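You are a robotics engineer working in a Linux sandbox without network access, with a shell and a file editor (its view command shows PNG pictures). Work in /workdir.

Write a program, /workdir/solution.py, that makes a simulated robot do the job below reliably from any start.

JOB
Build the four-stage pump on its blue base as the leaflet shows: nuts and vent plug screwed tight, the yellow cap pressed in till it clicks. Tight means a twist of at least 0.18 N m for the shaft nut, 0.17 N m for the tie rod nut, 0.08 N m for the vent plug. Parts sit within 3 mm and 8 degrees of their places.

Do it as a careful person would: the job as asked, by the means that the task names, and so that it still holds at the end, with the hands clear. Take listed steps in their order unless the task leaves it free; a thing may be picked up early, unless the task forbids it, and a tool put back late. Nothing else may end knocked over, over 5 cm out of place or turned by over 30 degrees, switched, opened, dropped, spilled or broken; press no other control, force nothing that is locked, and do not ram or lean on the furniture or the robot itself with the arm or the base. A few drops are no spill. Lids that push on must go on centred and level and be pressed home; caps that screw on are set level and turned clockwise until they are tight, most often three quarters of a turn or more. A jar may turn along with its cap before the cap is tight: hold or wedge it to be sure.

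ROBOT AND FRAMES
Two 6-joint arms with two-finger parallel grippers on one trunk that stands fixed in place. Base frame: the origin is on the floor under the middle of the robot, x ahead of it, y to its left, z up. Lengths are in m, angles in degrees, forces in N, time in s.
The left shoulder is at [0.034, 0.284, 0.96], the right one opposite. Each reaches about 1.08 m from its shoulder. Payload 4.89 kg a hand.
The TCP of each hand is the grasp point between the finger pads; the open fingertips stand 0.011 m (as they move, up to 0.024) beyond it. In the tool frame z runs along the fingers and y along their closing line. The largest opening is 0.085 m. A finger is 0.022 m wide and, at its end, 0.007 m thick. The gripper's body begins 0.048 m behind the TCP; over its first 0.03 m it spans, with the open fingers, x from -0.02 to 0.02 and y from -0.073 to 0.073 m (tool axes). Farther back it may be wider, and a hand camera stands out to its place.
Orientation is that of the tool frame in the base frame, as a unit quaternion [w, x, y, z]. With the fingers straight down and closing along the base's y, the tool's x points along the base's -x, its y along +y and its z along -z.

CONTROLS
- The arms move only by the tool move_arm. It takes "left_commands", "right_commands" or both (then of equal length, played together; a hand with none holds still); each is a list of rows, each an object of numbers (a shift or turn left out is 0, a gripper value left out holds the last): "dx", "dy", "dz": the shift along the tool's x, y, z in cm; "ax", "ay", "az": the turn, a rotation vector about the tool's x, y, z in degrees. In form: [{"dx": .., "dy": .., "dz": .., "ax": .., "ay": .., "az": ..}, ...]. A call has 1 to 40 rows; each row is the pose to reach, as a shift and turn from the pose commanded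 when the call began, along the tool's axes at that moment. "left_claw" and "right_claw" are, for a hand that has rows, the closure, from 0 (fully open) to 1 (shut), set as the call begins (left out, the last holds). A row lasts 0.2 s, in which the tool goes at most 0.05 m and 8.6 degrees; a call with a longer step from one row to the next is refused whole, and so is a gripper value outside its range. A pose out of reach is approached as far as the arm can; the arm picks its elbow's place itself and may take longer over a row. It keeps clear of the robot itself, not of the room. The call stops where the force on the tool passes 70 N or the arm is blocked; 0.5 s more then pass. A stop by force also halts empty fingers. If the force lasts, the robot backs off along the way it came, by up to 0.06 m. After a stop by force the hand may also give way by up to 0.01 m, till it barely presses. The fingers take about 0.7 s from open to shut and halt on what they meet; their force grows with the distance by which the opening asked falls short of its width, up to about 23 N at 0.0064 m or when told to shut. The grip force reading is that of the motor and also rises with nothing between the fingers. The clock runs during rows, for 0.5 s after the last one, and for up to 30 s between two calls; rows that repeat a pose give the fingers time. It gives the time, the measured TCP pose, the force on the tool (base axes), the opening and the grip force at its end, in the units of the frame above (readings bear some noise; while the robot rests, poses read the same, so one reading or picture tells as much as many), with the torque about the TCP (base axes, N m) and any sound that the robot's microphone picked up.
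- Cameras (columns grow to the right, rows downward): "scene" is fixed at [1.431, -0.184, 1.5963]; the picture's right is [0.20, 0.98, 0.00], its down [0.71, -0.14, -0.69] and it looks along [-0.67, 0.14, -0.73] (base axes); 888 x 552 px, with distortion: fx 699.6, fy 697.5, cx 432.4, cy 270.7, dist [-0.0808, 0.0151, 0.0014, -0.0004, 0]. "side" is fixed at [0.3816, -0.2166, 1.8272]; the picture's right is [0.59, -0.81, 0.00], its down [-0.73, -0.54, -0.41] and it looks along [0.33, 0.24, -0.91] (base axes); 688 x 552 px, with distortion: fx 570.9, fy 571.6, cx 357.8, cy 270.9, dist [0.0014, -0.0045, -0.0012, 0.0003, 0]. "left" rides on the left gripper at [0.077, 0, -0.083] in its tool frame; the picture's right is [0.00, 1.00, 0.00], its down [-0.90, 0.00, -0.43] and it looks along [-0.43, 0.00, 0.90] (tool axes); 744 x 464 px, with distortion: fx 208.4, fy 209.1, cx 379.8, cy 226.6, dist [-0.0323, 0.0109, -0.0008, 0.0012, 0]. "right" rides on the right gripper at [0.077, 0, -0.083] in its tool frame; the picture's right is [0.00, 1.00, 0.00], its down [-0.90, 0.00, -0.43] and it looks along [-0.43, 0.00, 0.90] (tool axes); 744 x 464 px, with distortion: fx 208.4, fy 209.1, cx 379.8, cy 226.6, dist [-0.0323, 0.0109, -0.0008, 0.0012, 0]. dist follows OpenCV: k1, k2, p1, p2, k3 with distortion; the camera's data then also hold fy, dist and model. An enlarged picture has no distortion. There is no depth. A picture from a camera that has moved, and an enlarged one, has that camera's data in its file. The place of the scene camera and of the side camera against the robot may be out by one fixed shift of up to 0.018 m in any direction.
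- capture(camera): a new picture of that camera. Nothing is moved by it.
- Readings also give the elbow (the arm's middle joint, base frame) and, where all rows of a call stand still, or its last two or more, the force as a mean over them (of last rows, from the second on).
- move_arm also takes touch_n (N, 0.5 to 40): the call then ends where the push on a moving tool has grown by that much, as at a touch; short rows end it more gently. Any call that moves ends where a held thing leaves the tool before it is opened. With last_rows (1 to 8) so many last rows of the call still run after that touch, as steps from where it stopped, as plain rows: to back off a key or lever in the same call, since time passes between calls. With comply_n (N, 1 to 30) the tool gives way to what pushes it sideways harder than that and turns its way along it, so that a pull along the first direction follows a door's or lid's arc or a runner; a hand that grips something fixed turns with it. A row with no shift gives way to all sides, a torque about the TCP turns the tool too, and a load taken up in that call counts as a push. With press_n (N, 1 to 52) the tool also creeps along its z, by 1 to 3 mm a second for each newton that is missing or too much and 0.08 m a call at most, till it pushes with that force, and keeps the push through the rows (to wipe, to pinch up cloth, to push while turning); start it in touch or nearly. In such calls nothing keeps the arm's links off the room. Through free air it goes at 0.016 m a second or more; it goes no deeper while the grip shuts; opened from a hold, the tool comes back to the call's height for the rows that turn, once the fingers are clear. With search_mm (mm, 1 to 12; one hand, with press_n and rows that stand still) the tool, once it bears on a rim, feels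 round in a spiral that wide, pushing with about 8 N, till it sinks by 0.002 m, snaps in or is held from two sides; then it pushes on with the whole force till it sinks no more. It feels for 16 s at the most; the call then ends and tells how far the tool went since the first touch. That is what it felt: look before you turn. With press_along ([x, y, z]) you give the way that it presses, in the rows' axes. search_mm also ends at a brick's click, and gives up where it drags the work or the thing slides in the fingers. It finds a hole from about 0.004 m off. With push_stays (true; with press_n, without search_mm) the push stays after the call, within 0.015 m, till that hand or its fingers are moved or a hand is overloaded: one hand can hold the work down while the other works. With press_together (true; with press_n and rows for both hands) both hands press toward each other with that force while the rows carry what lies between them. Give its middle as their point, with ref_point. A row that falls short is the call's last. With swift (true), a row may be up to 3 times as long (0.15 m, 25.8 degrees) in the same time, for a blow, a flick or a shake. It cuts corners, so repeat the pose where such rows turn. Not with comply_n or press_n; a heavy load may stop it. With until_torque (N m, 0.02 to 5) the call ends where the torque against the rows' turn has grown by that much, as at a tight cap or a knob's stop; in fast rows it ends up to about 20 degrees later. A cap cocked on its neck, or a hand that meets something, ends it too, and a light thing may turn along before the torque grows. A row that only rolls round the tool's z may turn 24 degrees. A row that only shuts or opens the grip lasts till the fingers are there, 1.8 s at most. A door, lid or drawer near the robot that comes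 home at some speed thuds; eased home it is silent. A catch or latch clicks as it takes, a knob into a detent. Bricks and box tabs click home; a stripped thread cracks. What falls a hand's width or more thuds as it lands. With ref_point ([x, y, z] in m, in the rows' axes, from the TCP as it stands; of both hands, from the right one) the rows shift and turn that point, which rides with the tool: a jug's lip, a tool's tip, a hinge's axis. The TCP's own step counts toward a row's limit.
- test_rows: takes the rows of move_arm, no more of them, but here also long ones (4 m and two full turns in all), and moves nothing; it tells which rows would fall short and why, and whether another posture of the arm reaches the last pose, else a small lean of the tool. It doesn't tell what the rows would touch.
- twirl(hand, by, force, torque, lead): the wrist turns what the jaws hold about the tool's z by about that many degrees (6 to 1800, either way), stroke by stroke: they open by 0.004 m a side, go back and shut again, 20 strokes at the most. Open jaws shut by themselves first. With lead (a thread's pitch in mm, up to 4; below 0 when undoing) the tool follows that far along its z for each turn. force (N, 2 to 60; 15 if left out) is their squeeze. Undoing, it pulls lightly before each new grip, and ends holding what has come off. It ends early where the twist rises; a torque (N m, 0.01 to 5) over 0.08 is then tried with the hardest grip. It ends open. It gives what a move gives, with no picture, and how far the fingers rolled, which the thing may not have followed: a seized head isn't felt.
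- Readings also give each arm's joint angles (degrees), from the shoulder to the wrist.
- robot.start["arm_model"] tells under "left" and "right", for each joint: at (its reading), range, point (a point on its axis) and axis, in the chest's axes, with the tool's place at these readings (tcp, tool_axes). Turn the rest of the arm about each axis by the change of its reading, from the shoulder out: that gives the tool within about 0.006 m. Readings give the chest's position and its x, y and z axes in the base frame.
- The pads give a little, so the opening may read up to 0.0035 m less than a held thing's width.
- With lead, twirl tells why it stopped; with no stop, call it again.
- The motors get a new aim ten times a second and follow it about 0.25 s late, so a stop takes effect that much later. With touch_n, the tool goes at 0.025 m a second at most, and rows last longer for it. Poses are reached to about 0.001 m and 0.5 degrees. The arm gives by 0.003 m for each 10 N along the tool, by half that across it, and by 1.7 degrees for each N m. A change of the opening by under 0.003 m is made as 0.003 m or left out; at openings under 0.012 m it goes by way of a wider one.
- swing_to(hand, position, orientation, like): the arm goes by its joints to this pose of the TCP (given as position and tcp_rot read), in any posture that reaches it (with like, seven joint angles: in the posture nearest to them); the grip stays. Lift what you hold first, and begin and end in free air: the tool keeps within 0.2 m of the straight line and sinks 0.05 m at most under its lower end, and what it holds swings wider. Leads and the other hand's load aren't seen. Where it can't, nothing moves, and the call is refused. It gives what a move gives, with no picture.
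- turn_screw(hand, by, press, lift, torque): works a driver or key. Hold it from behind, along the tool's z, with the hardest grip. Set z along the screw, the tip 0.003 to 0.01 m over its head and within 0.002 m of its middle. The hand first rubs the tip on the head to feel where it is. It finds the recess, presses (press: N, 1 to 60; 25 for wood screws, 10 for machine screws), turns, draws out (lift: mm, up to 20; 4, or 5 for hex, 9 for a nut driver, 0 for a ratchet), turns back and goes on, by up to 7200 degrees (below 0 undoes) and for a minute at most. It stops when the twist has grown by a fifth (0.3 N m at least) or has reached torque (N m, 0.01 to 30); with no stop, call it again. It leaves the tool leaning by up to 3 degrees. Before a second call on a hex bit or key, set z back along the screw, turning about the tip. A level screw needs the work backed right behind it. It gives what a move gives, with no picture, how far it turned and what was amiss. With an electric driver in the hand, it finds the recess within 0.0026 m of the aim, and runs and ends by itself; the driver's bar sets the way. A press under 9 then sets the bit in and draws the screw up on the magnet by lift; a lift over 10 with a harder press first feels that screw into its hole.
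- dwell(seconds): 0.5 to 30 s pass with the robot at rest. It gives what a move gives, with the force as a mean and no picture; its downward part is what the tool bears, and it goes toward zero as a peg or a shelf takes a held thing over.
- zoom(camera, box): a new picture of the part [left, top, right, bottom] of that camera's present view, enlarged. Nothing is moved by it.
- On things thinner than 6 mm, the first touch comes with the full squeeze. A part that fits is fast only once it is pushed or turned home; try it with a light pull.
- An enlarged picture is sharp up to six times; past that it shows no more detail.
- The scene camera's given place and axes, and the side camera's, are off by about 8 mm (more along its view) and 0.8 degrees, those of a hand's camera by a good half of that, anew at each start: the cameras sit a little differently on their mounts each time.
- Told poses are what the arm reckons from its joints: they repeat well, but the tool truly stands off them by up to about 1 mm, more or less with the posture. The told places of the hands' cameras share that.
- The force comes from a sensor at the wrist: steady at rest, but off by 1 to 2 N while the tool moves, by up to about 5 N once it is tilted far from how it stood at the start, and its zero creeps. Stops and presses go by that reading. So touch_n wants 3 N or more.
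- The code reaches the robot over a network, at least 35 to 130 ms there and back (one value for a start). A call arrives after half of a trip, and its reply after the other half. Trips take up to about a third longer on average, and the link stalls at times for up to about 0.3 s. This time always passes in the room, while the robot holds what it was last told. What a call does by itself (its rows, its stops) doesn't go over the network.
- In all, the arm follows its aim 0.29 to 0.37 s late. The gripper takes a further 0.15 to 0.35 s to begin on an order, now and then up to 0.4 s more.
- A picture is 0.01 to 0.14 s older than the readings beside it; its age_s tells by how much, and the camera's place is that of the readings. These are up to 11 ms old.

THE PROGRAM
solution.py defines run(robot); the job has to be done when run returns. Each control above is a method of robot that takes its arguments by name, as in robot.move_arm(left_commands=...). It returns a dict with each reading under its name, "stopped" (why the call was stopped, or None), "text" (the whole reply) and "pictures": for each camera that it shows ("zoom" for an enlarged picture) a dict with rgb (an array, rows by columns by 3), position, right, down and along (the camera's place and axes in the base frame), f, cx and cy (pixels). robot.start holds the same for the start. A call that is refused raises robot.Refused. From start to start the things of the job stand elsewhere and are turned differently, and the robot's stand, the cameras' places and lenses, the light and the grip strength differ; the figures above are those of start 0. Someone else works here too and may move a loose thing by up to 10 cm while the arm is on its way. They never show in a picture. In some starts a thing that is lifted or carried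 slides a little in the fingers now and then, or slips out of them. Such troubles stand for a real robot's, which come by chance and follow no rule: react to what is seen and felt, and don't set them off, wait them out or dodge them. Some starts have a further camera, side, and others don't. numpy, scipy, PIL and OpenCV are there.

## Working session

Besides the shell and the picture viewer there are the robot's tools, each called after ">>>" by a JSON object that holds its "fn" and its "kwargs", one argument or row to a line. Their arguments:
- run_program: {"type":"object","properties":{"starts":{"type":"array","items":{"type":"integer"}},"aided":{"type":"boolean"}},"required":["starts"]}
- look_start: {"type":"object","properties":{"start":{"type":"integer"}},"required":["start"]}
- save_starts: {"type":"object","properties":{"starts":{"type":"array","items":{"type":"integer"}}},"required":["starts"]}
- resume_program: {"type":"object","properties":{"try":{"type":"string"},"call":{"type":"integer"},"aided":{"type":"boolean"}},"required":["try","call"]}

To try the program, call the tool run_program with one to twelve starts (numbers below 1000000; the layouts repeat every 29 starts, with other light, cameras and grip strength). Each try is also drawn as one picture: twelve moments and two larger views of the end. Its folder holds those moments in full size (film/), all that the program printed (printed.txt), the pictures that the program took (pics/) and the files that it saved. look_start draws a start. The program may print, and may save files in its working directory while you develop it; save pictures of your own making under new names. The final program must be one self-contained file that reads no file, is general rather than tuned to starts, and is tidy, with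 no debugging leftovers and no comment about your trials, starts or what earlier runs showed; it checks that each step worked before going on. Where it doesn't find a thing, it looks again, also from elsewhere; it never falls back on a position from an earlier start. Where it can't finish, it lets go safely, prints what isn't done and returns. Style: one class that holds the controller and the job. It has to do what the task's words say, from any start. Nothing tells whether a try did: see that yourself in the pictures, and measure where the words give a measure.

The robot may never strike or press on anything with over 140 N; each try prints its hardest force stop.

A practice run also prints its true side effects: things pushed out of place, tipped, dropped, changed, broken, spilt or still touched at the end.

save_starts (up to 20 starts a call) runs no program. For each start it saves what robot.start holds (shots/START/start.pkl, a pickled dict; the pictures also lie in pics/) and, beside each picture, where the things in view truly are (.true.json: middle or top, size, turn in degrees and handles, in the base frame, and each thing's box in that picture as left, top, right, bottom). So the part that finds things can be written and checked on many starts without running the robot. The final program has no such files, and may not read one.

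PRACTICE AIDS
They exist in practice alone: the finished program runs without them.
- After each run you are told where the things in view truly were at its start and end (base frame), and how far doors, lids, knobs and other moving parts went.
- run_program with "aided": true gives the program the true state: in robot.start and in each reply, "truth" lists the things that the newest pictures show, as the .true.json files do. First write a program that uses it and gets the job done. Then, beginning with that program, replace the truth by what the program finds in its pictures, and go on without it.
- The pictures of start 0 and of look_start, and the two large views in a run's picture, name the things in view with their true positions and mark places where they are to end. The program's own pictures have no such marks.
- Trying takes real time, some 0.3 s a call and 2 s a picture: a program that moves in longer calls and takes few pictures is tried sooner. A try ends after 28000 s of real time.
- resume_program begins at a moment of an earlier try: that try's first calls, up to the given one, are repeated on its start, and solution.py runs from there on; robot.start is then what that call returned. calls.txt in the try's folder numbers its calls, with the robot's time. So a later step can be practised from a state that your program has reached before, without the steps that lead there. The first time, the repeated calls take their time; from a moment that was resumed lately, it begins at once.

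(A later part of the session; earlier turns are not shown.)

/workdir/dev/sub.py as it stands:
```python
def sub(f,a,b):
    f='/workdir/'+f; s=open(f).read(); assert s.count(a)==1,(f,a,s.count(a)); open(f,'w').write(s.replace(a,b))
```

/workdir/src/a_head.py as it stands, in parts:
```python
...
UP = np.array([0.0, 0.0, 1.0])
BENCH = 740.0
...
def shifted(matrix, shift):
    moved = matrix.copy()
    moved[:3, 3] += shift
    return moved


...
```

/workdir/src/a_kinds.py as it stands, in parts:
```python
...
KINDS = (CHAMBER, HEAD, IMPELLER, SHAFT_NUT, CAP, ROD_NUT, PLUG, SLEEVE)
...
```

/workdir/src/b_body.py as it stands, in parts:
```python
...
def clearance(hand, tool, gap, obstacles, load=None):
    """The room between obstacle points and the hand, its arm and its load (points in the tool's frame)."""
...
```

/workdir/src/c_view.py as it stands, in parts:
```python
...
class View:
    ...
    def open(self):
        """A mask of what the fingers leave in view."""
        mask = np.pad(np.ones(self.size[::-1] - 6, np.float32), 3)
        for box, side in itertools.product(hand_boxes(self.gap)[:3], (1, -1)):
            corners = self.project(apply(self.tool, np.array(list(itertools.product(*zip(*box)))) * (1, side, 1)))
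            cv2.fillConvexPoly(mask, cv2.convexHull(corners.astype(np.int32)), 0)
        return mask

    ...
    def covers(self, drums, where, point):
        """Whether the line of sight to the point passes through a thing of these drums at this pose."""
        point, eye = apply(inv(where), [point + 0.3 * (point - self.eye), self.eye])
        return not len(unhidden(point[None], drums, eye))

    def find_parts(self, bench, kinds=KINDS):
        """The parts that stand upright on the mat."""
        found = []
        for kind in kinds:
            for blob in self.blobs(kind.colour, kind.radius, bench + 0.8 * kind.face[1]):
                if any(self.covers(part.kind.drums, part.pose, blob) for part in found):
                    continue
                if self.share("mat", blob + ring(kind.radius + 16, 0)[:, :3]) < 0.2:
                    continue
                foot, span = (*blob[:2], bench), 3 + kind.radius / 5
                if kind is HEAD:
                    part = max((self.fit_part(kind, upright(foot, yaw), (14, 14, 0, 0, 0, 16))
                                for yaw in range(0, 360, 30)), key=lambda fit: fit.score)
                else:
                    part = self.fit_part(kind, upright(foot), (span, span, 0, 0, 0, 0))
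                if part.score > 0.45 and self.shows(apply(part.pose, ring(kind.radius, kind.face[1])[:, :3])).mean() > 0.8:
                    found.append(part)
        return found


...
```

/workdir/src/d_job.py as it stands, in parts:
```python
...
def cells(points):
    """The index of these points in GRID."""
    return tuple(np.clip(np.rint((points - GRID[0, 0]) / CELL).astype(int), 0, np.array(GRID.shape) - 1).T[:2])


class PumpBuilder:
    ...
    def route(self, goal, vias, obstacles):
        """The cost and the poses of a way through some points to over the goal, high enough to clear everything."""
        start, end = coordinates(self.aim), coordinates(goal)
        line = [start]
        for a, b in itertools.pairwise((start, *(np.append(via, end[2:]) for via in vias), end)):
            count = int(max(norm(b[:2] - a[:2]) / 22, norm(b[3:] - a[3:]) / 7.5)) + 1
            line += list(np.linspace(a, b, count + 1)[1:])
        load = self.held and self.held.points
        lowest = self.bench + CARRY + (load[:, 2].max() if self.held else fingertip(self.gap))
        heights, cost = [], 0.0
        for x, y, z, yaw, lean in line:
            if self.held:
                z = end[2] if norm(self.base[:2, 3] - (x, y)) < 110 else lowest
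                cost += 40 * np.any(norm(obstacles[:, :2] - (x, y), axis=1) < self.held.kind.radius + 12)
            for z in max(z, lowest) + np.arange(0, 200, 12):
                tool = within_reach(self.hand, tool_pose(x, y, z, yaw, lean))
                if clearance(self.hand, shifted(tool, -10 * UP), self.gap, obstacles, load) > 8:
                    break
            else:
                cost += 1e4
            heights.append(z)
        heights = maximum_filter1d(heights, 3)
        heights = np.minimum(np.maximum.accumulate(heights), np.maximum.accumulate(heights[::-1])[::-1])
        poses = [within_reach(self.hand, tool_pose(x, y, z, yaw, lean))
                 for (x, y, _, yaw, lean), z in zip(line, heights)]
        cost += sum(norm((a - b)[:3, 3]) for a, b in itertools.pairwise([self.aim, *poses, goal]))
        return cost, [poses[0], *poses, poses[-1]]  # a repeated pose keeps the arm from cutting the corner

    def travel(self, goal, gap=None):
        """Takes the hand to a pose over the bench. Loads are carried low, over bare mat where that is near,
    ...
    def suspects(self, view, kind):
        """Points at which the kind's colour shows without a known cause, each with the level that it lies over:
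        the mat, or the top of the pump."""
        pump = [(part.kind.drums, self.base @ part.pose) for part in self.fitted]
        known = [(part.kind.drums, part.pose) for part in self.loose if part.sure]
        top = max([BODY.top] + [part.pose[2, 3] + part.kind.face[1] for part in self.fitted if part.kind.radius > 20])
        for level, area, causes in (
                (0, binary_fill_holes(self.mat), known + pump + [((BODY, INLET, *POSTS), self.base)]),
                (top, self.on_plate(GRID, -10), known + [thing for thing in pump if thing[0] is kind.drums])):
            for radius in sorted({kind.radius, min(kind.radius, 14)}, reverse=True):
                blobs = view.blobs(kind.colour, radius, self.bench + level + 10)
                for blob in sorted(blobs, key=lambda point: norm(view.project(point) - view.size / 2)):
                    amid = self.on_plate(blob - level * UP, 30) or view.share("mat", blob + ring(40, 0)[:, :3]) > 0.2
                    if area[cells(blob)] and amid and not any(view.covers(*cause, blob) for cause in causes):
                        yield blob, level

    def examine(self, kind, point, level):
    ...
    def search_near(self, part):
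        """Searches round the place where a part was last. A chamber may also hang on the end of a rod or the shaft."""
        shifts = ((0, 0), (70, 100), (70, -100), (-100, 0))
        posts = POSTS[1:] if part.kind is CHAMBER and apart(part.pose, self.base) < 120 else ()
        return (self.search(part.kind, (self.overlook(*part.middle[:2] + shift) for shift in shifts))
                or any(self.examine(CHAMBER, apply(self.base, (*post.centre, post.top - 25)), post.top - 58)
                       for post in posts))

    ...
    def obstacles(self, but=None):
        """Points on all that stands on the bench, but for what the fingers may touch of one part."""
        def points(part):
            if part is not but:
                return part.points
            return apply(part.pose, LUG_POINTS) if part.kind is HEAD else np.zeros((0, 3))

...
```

```bash
cd /workdir && cat dev/make.py dev/tail.py dev/x4.py dev/ev.sh dev/slips.py dev/t3.py dev/mock.py; ls runs; diff <(sed -n 1,2000p runs/017_start6/solution.py) <(cat src/a_head.py; echo; echo; cat src/a_kinds.py; echo; echo; cat src/b_body.py; echo;echo; cat src/c_view.py; echo; echo; cat src/d_job.py) | head -120
```

```text
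"""make.py [final | extra.py [try call]]"""
import sys,glob,pickle,gzip,zlib,base64
src='\n\n'.join(open(f).read().rstrip('\n')+'\n' for f in sorted(glob.glob('/workdir/src/*.py')))
a=sys.argv[1:]
if a[:1]==['final']: src+='\n\ndef run(robot):\n    PumpBuilder(robot).build()\n'
else:
    src+=open('/workdir/dev/tail.py').read()
    if a and a[0]!='-': src+=open(a[0]).read()
    if len(a)>2:
        st=pickle.load(gzip.open(f'/workdir/runs/{a[1]}/states.pkl.gz'))[int(a[2])]
        src+=f'RESUME={base64.b64encode(zlib.compress(st))!r}\n'
compile(src,'solution.py','exec')
open('/workdir/solution.py','w').write(src)


# ---------------------------------------------------------------- development harness
import pickle, time, traceback, sys, os
np.set_printoptions(precision=2, suppress=True, linewidth=200)
LOG = []; T0 = time.time()
def log(*a):
    with open('log.txt', 'a') as f: print(*a, f'@{time.time()-T0:.0f}' if a[0].startswith('  ') else '', file=f)
def P6(M): return np.r_[M[:3, 3], turn_of(M)]
class Dev(PumpBuilder):
    n = 0; npic = 0
    def call(self, control, **k):
        o = super().call(control, **k); self.n += 1; h = self.hand
        who = [f.name for f in traceback.extract_stack()[:-1] if f.name not in ('move', 'call', 'look', 'travel', 'grip', 'wrapper', 'send', 'hover', 'look_round', 'roll')][-1]
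        extra = [l[:150] for l in o['text'].split('\n') if not l.startswith(('left_', 'right_', 'chest', 't:', 'right joints', 'left joints'))]
        if control == 'zoom':
            pic = dict(o['pictures']['zoom']); self.npic += 1
            cv2.imwrite(f'v{self.n:03d}.jpg', pic.pop('rgb')[..., ::-1], [cv2.IMWRITE_JPEG_QUALITY, 95, cv2.IMWRITE_JPEG_SAMPLING_FACTOR, cv2.IMWRITE_JPEG_SAMPLING_FACTOR_444]) if SAVE else pic.pop('rgb')
            LOG.append(dict(pic, n=self.n, k=self.npic, who=who, hand=h, tool=self.measured(), mount=self.mounts[h].copy(), bench=self.bench, step=len(self.fitted), base=self.bases.get(h), gap=self.gap,
                            held=self.held and (self.held.kind.name, self.held.pose.copy()), truth=o.get('truth')))
            log(f'  {self.n} {who} zoom')
        else:
            opts = ' '.join(f'{a.split("_")[-1] if "claw" in a else a}={round(b, 2) if isinstance(b, float) else b}' for a, b in k.items() if not a.endswith(('commands', 'along')))
            log(f"  {self.n} t{o['t']} {who} {h[0]} {len(k.get(h + '_commands', []))} {opts} {coordinates(self.measured()).round(1).tolist()} F{o[h + '_force']} T{o[h + '_wrist_torque'][2]} gap {self.gap:.1f}", *extra)
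        return o
    def keep(self):
        st = {k: v for k, v in self.__dict__.items() if k not in ('robot', 'readings')}
        st.update(places=list(self.places.values()), fitted=len(self.fitted), tight={STEPS.index(k) for k in self.tight})
        def enc(v):
            if isinstance(v, Part): return ('Part', dict(v.__dict__, kind=v.kind.name))
            if isinstance(v, list): return [enc(x) for x in v]
            return v
        STATES[self.n] = pickle.dumps({k: enc(v) for k, v in st.items()})
    def load(self, raw):
        def dec(v):
            if isinstance(v, tuple) and v[0] == 'Part': return Part(**dict(v[1], kind=next(k for k in KINDS if k.name == v[1]['kind'])))
            if isinstance(v, list): return [dec(x) for x in v]
            return v
        self.__dict__.update({k: dec(v) for k, v in pickle.loads(raw).items()})
        self.fitted = self.places[:self.fitted]; self.places = dict(zip(STEPS, self.places)); self.tight = {STEPS[k] for k in self.tight}
    def fit(self, step):
        self.keep(); log(f'STEP {len(self.fitted)} {step.kind.name} at call {self.n}')
        try: return super().fit(step)
        except Hitch as e:
            log('HITCH', len(self.fitted), step.kind.name, 'call', self.n, type(e).__name__, e)
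            self.lost = getattr(self, 'lost', 0) + ('none is' in str(e))
            if self.lost > 1: raise SystemError('lost')
            raise
    def pick(self, plan):
        log('PLAN', plan.hand, plan.part.kind.name, P6(plan.part.pose), f'{plan.part.score:.2f}', 'take', coordinates(plan.take)[3:], 'goal', plan.goal is not None and P6(plan.goal))
        return super().pick(plan)
    def has_slid(self):
        old = self.held.pose.copy(); r = super().has_slid()
        if r: log('SLID', self.held.kind.name, 'call', self.n, (self.held.pose - old)[:3, 3], turn_of(self.held.pose @ inv(old)), f'{self.held.score:.2f}')
        return r
    def glance(self, step, rest):
        r = super().glance(step, rest)
        if not r: log('GLANCE failed', step.kind.name, 'call', self.n)
        return r
    def gauge(self, step):
        r = super().gauge(step); log('GAUGE', step.kind.name, 'call', self.n, round(r, 2)); return r
    def examine(self, kind, point, level):
        r = super().examine(kind, point, level); LOG[-1].update(kind=kind.name, P=point, level=level); p = self.loose[-1] if self.loose else None
        log('EXAMINE', kind.name, 'call', self.n, point, level, r, *((p.pose[:3, 3], f'tilt {tilt_of(p.pose):.0f} score {p.score:.2f} level {p.level:.1f}') if r else ())); return r
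    def move_base(self, base, hands):
        log('BASE', 'call', self.n, self.hand, P6(base)); super().move_base(base, hands)
    def survey(self):
        super().survey()
        for h in HANDS: log('CAL', h, P6(self.mounts[h]), f'bench {self.benches[h]:.2f}')
        log('LOOSE', {k.name: (sum(p.kind is k and p.sure for p in self.loose), sum(p.kind is k and not p.sure for p in self.loose)) for k in KINDS}, round(min(p.score for p in self.loose if p.sure), 2))
STATES = {}
SAVE = True
RESUME = None
def run(robot):
    d = Job(robot)
    try:
        if RESUME:
            import zlib, base64; d.load(zlib.decompress(base64.b64decode(RESUME)))
        d.build()
    except Exception:
        traceback.print_exc(file=sys.stdout); log(traceback.format_exc())
    finally:
        import gzip
        pickle.dump(LOG, open('views.pkl', 'wb')); pickle.dump(STATES, gzip.open('states.pkl.gz', 'wb'))
        print('fitted', len(d.fitted), 'calls', d.n, 't', d.readings['t'], 'cpu', round(time.process_time()))
Job = Dev
class Job(Dev):
    """forced drops near and over the pump"""
    LAST=12; P=0.6; dropped=()
    def insert(self,step):
        rng=np.random.default_rng(int(abs(self.mounts['left'][0,3])*1e4)+len(self.fitted)+SEED)
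        if len(self.fitted) not in self.dropped and rng.random()<self.P:
            self.dropped=(*self.dropped,len(self.fitted))
            seat=self.seat(step); L=self.leaves(self.hand,step,0,[placing(turned(seat,y),self.held.pose) for y in range(0,360,360 if step.kind is HEAD else 10)])[0]
            goal=within_reach(self.hand,shifted(L,((seat-L@self.held.pose)[2,3]+step.entry+18-step.seat[2])*UP))
            poses=self.route(goal,(self.aim+goal)[:2,3]/2,self.obstacles())[1]; d=rng.uniform(0,90)
            i=next(i for i,p in enumerate(poses) if apart(p,goal)<=d); a,b=poses[max(i-1,0)],poses[i]
            f=(apart(a,goal)-d)/max(apart(a,b),1e-6); P=shifted(a,(b-a)[:3,3]*min(max(f,0),1))
            self.move(*poses[:i],P); log('DROP',step.kind.name,'call',self.n,(inv(self.base)@self.measured()@self.held.pose)[:3,3].round())
            self.release(SNUG); self.call('dwell',seconds=1.0); raise Hitch('forced drop')
        super().insert(step)
    def fit(self,step):
        if len(self.fitted)>=self.LAST: raise SystemError('end')
        super().fit(step)
SEED=0
#!/bin/bash
for d in /workdir/runs/$1_*; do echo "== $(basename $d) $(tail -1 $d/log.txt | sed 's/.*@/@/')"; grep -E "^(DROP|HITCH|SLID|GLANCE|GAUGE|EXAMINE|Trace)|heard|search_mm|passed its" $d/log.txt | sed 's/it slipped out of the fingers/slip/; s/it is no longer where it was/moved/; s/ \[[^]]*\] F\[[^]]*\] T[^ ]*//' | grep -v "forced drop" | tr -s " " | sed -E "s/([0-9])\.[0-9]*([] ])/\1\2/g" | cut -c1-130; grep LOOSE $d/log.txt | tr -d "' " | sed 's/[a-z]*://g'; done
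import re,glob,sys,numpy as np
for d in sorted(glob.glob('/workdir/runs/01[3-9]_*')+glob.glob('/workdir/runs/0[2-9]*_*')):
    if len(sys.argv)>1 and d.split('/')[-1][:3] not in sys.argv[1:]: continue
    base=None;L=open(d+'/log.txt').read().split('\n');n=0;out=[]
    for i,l in enumerate(L):
        if l.startswith('BASE'): base=np.array(re.search(r'\[(.*)\]',l)[1].split(),float)[:3]
        if l.startswith('PLAN'): p=np.array(re.search(r'\[([^]]*)\]',l)[1].split(),float)[:3];n+=1;nm=l.split()[2]
        if 'left the tool' in l and base is not None:
            c=np.array(re.search(r'\[([^]]*)\]',l)[1].replace(',',' ').split(),float)
            out.append(f'{nm}:{l.split()[2]} from {np.hypot(*(p-base)[:2]):.0f} at {np.hypot(*(c[:2]-base[:2])):.0f} z{c[2]-740:.0f}')
    if out: print(d[-12:],n,'picks',' | '.join(out))
from mock import *
im=np.full((700,1500,3),255,np.uint8)
for j,run in enumerate(sys.argv[1:]):
    b=builder(run);o=[]
    def px(p): return (int(250+500*j+(b.base[1,3]-p[1])*0.5),int(300+(b.base[0,3]-p[0])*1.0*0.5))
    for p in b.obstacles()[::5]: cv2.circle(im,px(p),1,(180,180,180),-1)
    b.readings['left_finger_gap']=b.readings['right_finger_gap']=0.05
    for step in STEPS:
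        for _ in range(3):
            for p in b.loose: p.sure=p.score>.65
            plan=b.next_plan(step)
            if plan.goal is None: break
            b.hand=plan.hand;b.forget(plan.part);b.loose.append(Part(step.kind,plan.goal))
        b.hand=plan.hand;b.forget(plan.part);b.held=Part(step.kind,inv(plan.take)@plan.part.pose);b.aims[b.hand]=plan.take
        b.readings[b.hand+'_finger_gap']=step.kind.radius/500
        L=b.leaves(b.hand,step,0,[placing(turned(b.seat(step),y),b.held.pose) for y in range(0,360,360 if step.kind is HEAD else 10)])[0]
        W=[];b.move=lambda *g,**k:W.extend(g);t=time.time()
        b.travel(shifted(L,((b.seat(step)-L@b.held.pose)[2,3]+step.entry+18-step.seat[2])*UP))
        z=[(w@b.held.pose)[2,3]-b.bench for w in W];o.append(f'{step.kind.name[:3]} n{len(W)} z{max(z):.0f} hi{sum(x>100 for x in z)} {time.time()-t:.0f}s')
        for a,c,h in zip(W,W[1:],z[1:]): cv2.line(im,px(a[:3,3]),px(c[:3,3]),(0,0,255) if h>180 else (255,0,0) if h>100 else (0,150,0),1)
        b.held=None;b.fitted.append(b.places[step])
    print(run,' | '.join(o))
cv2.imwrite('/tmp/m.png',im[150:500])
from pv import *
import gzip
def builder(run='013_start11',at=0):
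    S=pickle.load(gzip.open(f'/workdir/runs/{run}/states.pkl.gz'));st=pickle.loads(S[sorted(S)[at]])
    class R: start=pickle.load(open('/workdir/shots/0/start.pkl','rb'))
    b=PumpBuilder(R);b.mat=st['mat'];b.bases=st['bases'];b.benches=st['benches'];b.aims=st['aims'];b.hand=st['hand']
    b.clutter=st['clutter'] if 'clutter' in st else st['fixtures'][~b.on_plate(st['fixtures']*(1,1,0)+(0,0,740),20)]
    b.loose=[Part(**dict(v[1],kind=KIND[v[1]['kind']])) for v in st['loose']]
    return b
if __name__=='__main__':
  for run in sys.argv[1:]:
    b=builder(run);print(run,P6(b.base))
    for step in STEPS:
        t=time.time();S=b.stances(step);o=''
        for _ in range(3):
            parts=[p for p in b.loose if p.kind is step.kind and p.score>.65]
            if plan:=b.direct_plan(step,parts,S): break
            plan=b.relay_plan(parts,S[0][0],lambda p:b.direct_plan(step,[p],S));o+=f' relay {plan.hand} {plan.part.pose[:2,3]} lean {lean_of(plan.take):.0f} -> {plan.goal[:3,3]}'
            b.hand=plan.hand;b.forget(plan.part);b.loose.append(Part(step.kind,plan.goal))
        b.hand=plan.hand;b.forget(plan.part);held=inv(plan.take)@plan.part.pose
        L=b.leaves(b.hand,step,0,[placing(turned(b.seat(step),y),held) for y in range(0,360,360 if step.kind is HEAD else 10)])
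        print(step.kind.name,plan.hand,coordinates(L[0])[3:],'lift',round((L[0]@held-b.seat(step))[2,3]),'room',round(clearance(b.hand,L[0],2*step.kind.radius+SNUG,(O:=b.obstacles())[O[:,2]>(L[0]@held)[2,3]+step.kind.grip+.5]),1),o,round(time.time()-t,1))
        b.fitted.append(b.places[step])
002_start0
003_start0
004_start0
005_start0
006_start0
006_start1
006_start2
006_start4
007_start0
007_start11
007_start12
007_start16
007_start18
007_start3
007_start5
007_start8
008_start4
009_start4
010_start4
011_start4
012_start4
013_start0
013_start11
013_start4
014_start16
014_start3
014_start5
014_start8
015_start11
015_start12
015_start16
015_start18
015_start3
015_start5
016_start0
016_start1
016_start18
016_start2
016_start3
016_start4
016_start5
016_start8
017_start10
017_start13
017_start14
017_start15
017_start17
017_start19
017_start47
017_start6
017_start7
017_start9
018_start47
019_start13
020_start1
020_start2
020_start3
020_start5
020_start8
341a342
>     holds = [(0, lean) for lean in LEANS] + [(shift, lean) for lean in (0, -10, -20, -30, -40) for shift in (0, 5, -5)]
343c344
<             for shift, lean in [(0, lean) for lean in LEANS] + [(6, 0), (-6, 0)] for yaw in range(0, 360, 10))
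---
>             for shift, lean in holds for yaw in range(0, 360, 10))
395,397d395
<     boxes = hand_boxes(gap)
<     if load is not None:
<         boxes.append((load.min(axis=0), load.max(axis=0)))
401c399,405
<     room = min(np.maximum(low - local, local - high).max(axis=1).min(initial=20) for low, high in np.array(boxes))
---
>     room = min(np.maximum(low - local, local - high).max(axis=1).min(initial=20)
>                for low, high in np.array(hand_boxes(gap)))
>     if load is not None:
>         load = apply(tool, load)
>         middle = load[:, :2].mean(axis=0)
>         beside = norm(obstacles[:, :2] - middle, axis=1) - norm(load[:, :2] - middle, axis=1).max()
>         room = min(room, np.maximum(beside, load[:, 2].min() - obstacles[:, 2]).min())
667,668c671,673
<         attitudes = [(yaw, tilt) for tilt, step in ((0, 360), (45, 45), (90, 20), (135, 45), (180, 360))
<                      for yaw in range(0, 360, step) if tilt <= 90 or kind is not SLEEVE]
---
>         tilts = np.linspace(0, 180, 9 if kind.radius > 20 else 5)
>         attitudes = [(yaw, tilt) for tilt in tilts if tilt <= 90 or kind is not SLEEVE
>                      for yaw in np.linspace(0, 360, 1 + int(18 * np.sin(np.radians(tilt))), endpoint=False)]
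835,836c840,841
<     def route(self, goal, via, obstacles):
<         """The cost and the poses of a way through a point to over the goal, high enough to clear everything."""
---
>     def route(self, goal, vias, obstacles):
>         """The cost and the poses of a way through some points to over the goal, high enough to clear everything."""
839c844
<         for a, b in itertools.pairwise((start, np.append(via, (start + end)[2:] / 2), end)):
---
>         for a, b in itertools.pairwise((start, *(np.append(via, end[2:]) for via in vias), end)):
864c869,870
<         """Takes the hand to a pose over the bench. Loads are carried low, and over bare mat where that is near."""
---
>         """Takes the hand to a pose over the bench. Loads are carried low, over bare mat where that is near,
>         and onto the pump from the front, between the tie rods."""
866,869c872,875
<         middle = (self.aim + goal)[:2, 3] / 2
<         routes = [self.route(goal, middle, obstacles)]
<         if apart(self.aim, goal) > 100 and (self.held or routes[0][0] > 1e4):
<             spots = self.free_spots(40)
---
>         gate = [goal[:2, 3] - (110, 0)] if self.held and apart(goal, self.base) < 70 < apart(self.aim, self.base) else []
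>         routes = [self.route(goal, gate, obstacles)]
>         if apart(self.aim, goal) > 60 and (self.held or routes[0][0] > 1e4):
>             spots, middle = self.free_spots(40), (self.aim + goal)[:2, 3] / 2
872c878
<             routes += [self.route(goal, via, obstacles) for via in vias]
---
>             routes += [self.route(goal, [via, *gate], obstacles) for via in vias]
1516,1601d1521
< 
< 
< # ---------------------------------------------------------------- development harness
< import pickle, time, traceback, sys, os
< np.set_printoptions(precision=2, suppress=True, linewidth=200)
< LOG = []; T0 = time.time()
< def log(*a):
<     with open('log.txt', 'a') as f: print(*a, f'@{time.time()-T0:.0f}' if a[0].startswith('  ') else '', file=f)
< def P6(M): return np.r_[M[:3, 3], turn_of(M)]
< class Dev(PumpBuilder):
<     n = 0; npic = 0
<     def call(self, control, **k):
<         o = super().call(control, **k); self.n += 1; h = self.hand
<         who = [f.name for f in traceback.extract_stack()[:-1] if f.name not in ('move', 'call', 'look', 'travel', 'grip', 'wrapper', 'send', 'hover', 'look_round', 'roll')][-1]
<         extra = [l[:150] for l in o['text'].split('\n') if not l.startswith(('left_', 'right_', 'chest', 't:', 'right joints', 'left joints'))]
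<         if control == 'zoom':
<             pic = dict(o['pictures']['zoom']); self.npic += 1
<             cv2.imwrite(f'v{self.n:03d}.jpg', pic.pop('rgb')[..., ::-1], [cv2.IMWRITE_JPEG_QUALITY, 95, cv2.IMWRITE_JPEG_SAMPLING_FACTOR, cv2.IMWRITE_JPEG_SAMPLING_FACTOR_444]) if SAVE else pic.pop('rgb')
<             LOG.append(dict(pic, n=self.n, k=self.npic, who=who, hand=h, tool=self.measured(), mount=self.mounts[h].copy(), bench=self.bench, step=len(self.fitted), base=self.bases.get(h), gap=self.gap,
<                             held=self.held and (self.held.kind.name, self.held.pose.copy()), truth=o.get('truth')))
<             log(f'  {self.n} {who} zoom')
<         else:
<             opts = ' '.join(f'{a.split("_")[-1] if "claw" in a else a}={round(b, 2) if isinstance(b, float) else b}' for a, b in k.items() if not a.endswith(('commands', 'along')))
<             log(f"  {self.n} t{o['t']} {who} {h[0]} {len(k.get(h + '_commands', []))} {opts} {coordinates(self.measured()).round(1).tolist()} F{o[h + '_force']} T{o[h + '_wrist_torque'][2]} gap {self.gap:.1f}", *extra)
<         return o
<     def keep(self):
<         st = {k: v for k, v in self.__dict__.items() if k not in ('robot', 'readings')}
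<         st.update(places=list(self.places.values()), fitted=len(self.fitted), tight={STEPS.index(k) for k in self.tight})
<         def enc(v):
<             if isinstance(v, Part): return ('Part', dict(v.__dict__, kind=v.kind.name))
<             if isinstance(v, list): return [enc(x) for x in v]
<             return v
<         STATES[self.n] = pickle.dumps({k: enc(v) for k, v in st.items()})
<     def load(self, raw):
<         def dec(v):
<             if isinstance(v, tuple) and v[0] == 'Part': return Part(**dict(v[1], kind=next(k for k in KINDS if k.name == v[1]['kind'])))
<             if isinstance(v, list): return [dec(x) for x in v]
<             return v
<         self.__dict__.update({k: dec(v) for k, v in pickle.loads(raw).items()})
<         self.fitted = self.places[:self.fitted]; self.places = dict(zip(STEPS, self.places)); self.tight = {STEPS[k] for k in self.tight}
<     def fit(self, step):
<         self.keep(); log(f'STEP {len(self.fitted)} {step.kind.name} at call {self.n}')
<         try: return super().fit(step)
<         except Hitch as e:
<             log('HITCH', len(self.fitted), step.kind.name, 'call', self.n, type(e).__name__, e)
<             self.lost = getattr(self, 'lost', 0) + ('none is' in str(e))
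<             if self.lost > 1: raise SystemError('lost')
<             raise
<     def pick(self, plan):
<         log('PLAN', plan.hand, plan.part.kind.name, P6(plan.part.pose), f'{plan.part.score:.2f}', 'take', coordinates(plan.take)[3:], 'goal', plan.goal is not None and P6(plan.goal))
<         return super().pick(plan)
<     def has_slid(self):
<         old = self.held.pose.copy(); r = super().has_slid()
<         if r: log('SLID', self.held.kind.name, 'call', self.n, (self.held.pose - old)[:3, 3], turn_of(self.held.pose @ inv(old)), f'{self.held.score:.2f}')
<         return r
<     def glance(self, step, rest):
<         r = super().glance(step, rest)
<         if not r: log('GLANCE failed', step.kind.name, 'call', self.n)
<         return r
<     def gauge(self, step):
<         r = super().gauge(step); log('GAUGE', step.kind.name, 'call', self.n, round(r, 2)); return r
<     def examine(self, kind, point, level):
<         r = super().examine(kind, point, level); LOG[-1].update(kind=kind.name, P=point, level=level); p = self.loose[-1] if self.loose else None
```

```bash
cd /workdir/dev && cat > e3.py <<'EOF'
from sub import sub
sub('src/d_job.py','post.top - 58)','post.top - 62)')
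sub('src/d_job.py','clearance(self.hand, shifted(tool, -10 * UP), self.gap, obstacles, load) > 8','clearance(self.hand, shifted(tool, -9 * UP), self.gap, obstacles, load) > 8')
sub('src/d_job.py','''                    if area[cells(blob)] and amid and not any(view.covers(*cause, blob) for cause in causes):
                        yield blob, level
''','''                    if (area[cells(blob)] and amid and not any(view.covers(*cause, blob) for cause in causes)
                            and not view.passes(leaflet, blob)):
                        yield blob, level
''')
sub('src/d_job.py','''        known = [(part.kind.drums, part.pose) for part in self.loose if part.sure]
''','''        known = [(part.kind.drums, part.pose) for part in self.loose if part.sure]
        leaflet = self.clutter[self.clutter[:, 2] > BENCH + 40]
''')
sub('src/c_view.py','''    def find_parts(self, bench, kinds=KINDS):
        """The parts that stand upright on the mat."""
        found = []
        for kind in kinds:
''','''    def passes(self, points, target):
        """Whether the line of sight to the target passes close by any of the points."""
        sight = target - self.eye
        return np.any(norm(np.cross(points - self.eye, sight), axis=1) < 10 * norm(sight))

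    def find_parts(self, bench):
        """The parts that stand upright on the mat."""
        found = []
        for kind in KINDS:
''')
EOF
python3 e3.py && cd .. && python3 - <<'EOF'
import re
s=open('dev/x4.py').read()
s=s.replace("poses=self.route(goal,(self.aim+goal)[:2,3]/2,self.obstacles())[1]; d=rng.uniform(0,90)",
"W=[];self.move=lambda *g,**k:W.extend(g);self.travel(goal);del self.move;poses=W; d=rng.uniform(*self.D)")
s=s.replace("LAST=12; P=0.6; dropped=()","FIRST=0; LAST=18; P=0.6; D=(0,90); dropped=()")
s=s.replace("if len(self.fitted) not in self.dropped and","if len(self.fitted)>=self.FIRST and len(self.fitted) not in self.dropped and")
open('dev/x4.py','w').write(s)
EOF
cat dev/x4.py; python3 dev/make.py - && cd dev && time python3 t3.py 017_start6 017_start9 017_start14; cat pv.py
```

```text
class Job(Dev):
    """forced drops near and over the pump"""
    FIRST=0; LAST=18; P=0.6; D=(0,90); dropped=()
    def insert(self,step):
        rng=np.random.default_rng(int(abs(self.mounts['left'][0,3])*1e4)+len(self.fitted)+SEED)
        if len(self.fitted)>=self.FIRST and len(self.fitted) not in self.dropped and rng.random()<self.P:
            self.dropped=(*self.dropped,len(self.fitted))
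            seat=self.seat(step); L=self.leaves(self.hand,step,0,[placing(turned(seat,y),self.held.pose) for y in range(0,360,360 if step.kind is HEAD else 10)])[0]
            goal=within_reach(self.hand,shifted(L,((seat-L@self.held.pose)[2,3]+step.entry+18-step.seat[2])*UP))
            W=[];self.move=lambda *g,**k:W.extend(g);self.travel(goal);del self.move;poses=W; d=rng.uniform(*self.D)
            i=next(i for i,p in enumerate(poses) if apart(p,goal)<=d); a,b=poses[max(i-1,0)],poses[i]
            f=(apart(a,goal)-d)/max(apart(a,b),1e-6); P=shifted(a,(b-a)[:3,3]*min(max(f,0),1))
            self.move(*poses[:i],P); log('DROP',step.kind.name,'call',self.n,(inv(self.base)@self.measured()@self.held.pose)[:3,3].round())
            self.release(SNUG); self.call('dwell',seconds=1.0); raise Hitch('forced drop')
        super().insert(step)
    def fit(self,step):
        if len(self.fitted)>=self.LAST: raise SystemError('end')
        super().fit(step)
SEED=0
017_start6 imp n26 z174 hi9 0s | sle n20 z162 hi20 0s | cha n20 z186 hi9 0s | imp n33 z174 hi12 0s | sle n18 z162 hi14 0s | cha n17 z186 hi12 0s | imp n27 z174 hi9 0s | sle n19 z162 hi9 0s | cha n24 z162 hi12 0s | imp n32 z162 hi12 0s | sle n24 z162 hi16 0s | cha n32 z162 hi11 0s | sha n17 z162 hi9 0s | dis n26 z194 hi10 0s | tie n22 z192 hi9 0s | tie n17 z192 hi9 0s | ven n19 z184 hi8 0s | cap n23 z206 hi14 0s
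017_start9 imp n22 z174 hi9 0s | sle n20 z162 hi16 0s | cha n20 z186 hi12 0s | imp n34 z174 hi9 0s | sle n29 z162 hi29 0s | cha n19 z186 hi12 0s | imp n25 z174 hi14 0s | sle n24 z162 hi24 0s | cha n33 z162 hi10 0s | imp n25 z174 hi9 0s | sle n23 z162 hi16 0s | cha n32 z162 hi10 0s | sha n19 z162 hi9 0s | dis n40 z194 hi9 1s | tie n14 z192 hi9 0s | tie n23 z192 hi9 0s | ven n24 z184 hi8 0s | cap n22 z206 hi11 0s
017_start14 imp n23 z174 hi11 0s | sle n24 z162 hi9 0s | cha n27 z186 hi9 0s | imp n21 z174 hi13 0s | sle n21 z162 hi13 0s | cha n18 z186 hi9 0s | imp n32 z174 hi12 0s | sle n31 z162 hi14 0s | cha n26 z162 hi11 0s | imp n19 z174 hi9 0s | sle n30 z162 hi9 0s | cha n37 z174 hi15 0s | sha n27 z162 hi13 0s | dis n37 z194 hi9 1s | tie n21 z192 hi9 0s | tie n21 z192 hi9 0s | ven n19 z184 hi8 0s | cap n20 z206 hi13 0s
"""helpers to look at a run's views"""
import sys,pickle,glob,json,time,os
sys.path.insert(0,'/workdir/dev')
exec('\n'.join(open(f).read() for f in sorted(glob.glob('/workdir/src/*.py'))))
from mont import mont
np.set_printoptions(precision=2,suppress=True,linewidth=200)
KIND={k.name:k for k in KINDS}
def P6(M): return np.r_[M[:3,3],turn_of(M)]
def views(run):
    L=pickle.load(open(f'/workdir/runs/{run}/views.pkl','rb'));fs=sorted(glob.glob(f'/workdir/runs/{run}/pics/*zoom*.png'))
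    for l in L:
        j=f'/workdir/runs/{run}/v{l["n"]:03d}.jpg'
        l['file']=j if os.path.exists(j) else fs[l['k']-1] if l['k']<=len(fs) else None
    return {l['n']:l for l in L}
def V(l):
    return View(dict(l,rgb=cv2.imread(l['file'])[...,::-1]),l['mount'],l['tool'],l['gap'])
def draw(l,v,pts,im=None,col=(0,0,255)):
    im=cv2.imread(l['file']) if im is None else im
    for p in v.project(pts): cv2.circle(im,(int(round(p[0]*8)),int(round(p[1]*8))),8,col,-1,cv2.LINE_AA,3)
    return im
if __name__=='__main__':
    L=views(sys.argv[1]);ns=[min(n for n in L if n>=int(a)) for a in sys.argv[4:]]
    mont([L[n]['file'] for n in ns],'/tmp/m.png',int(sys.argv[2]),int(sys.argv[3]),[f"{n} {L[n]['who']}" for n in ns])
real	0m42.288s
user	0m42.417s
sys	0m0.036s
```

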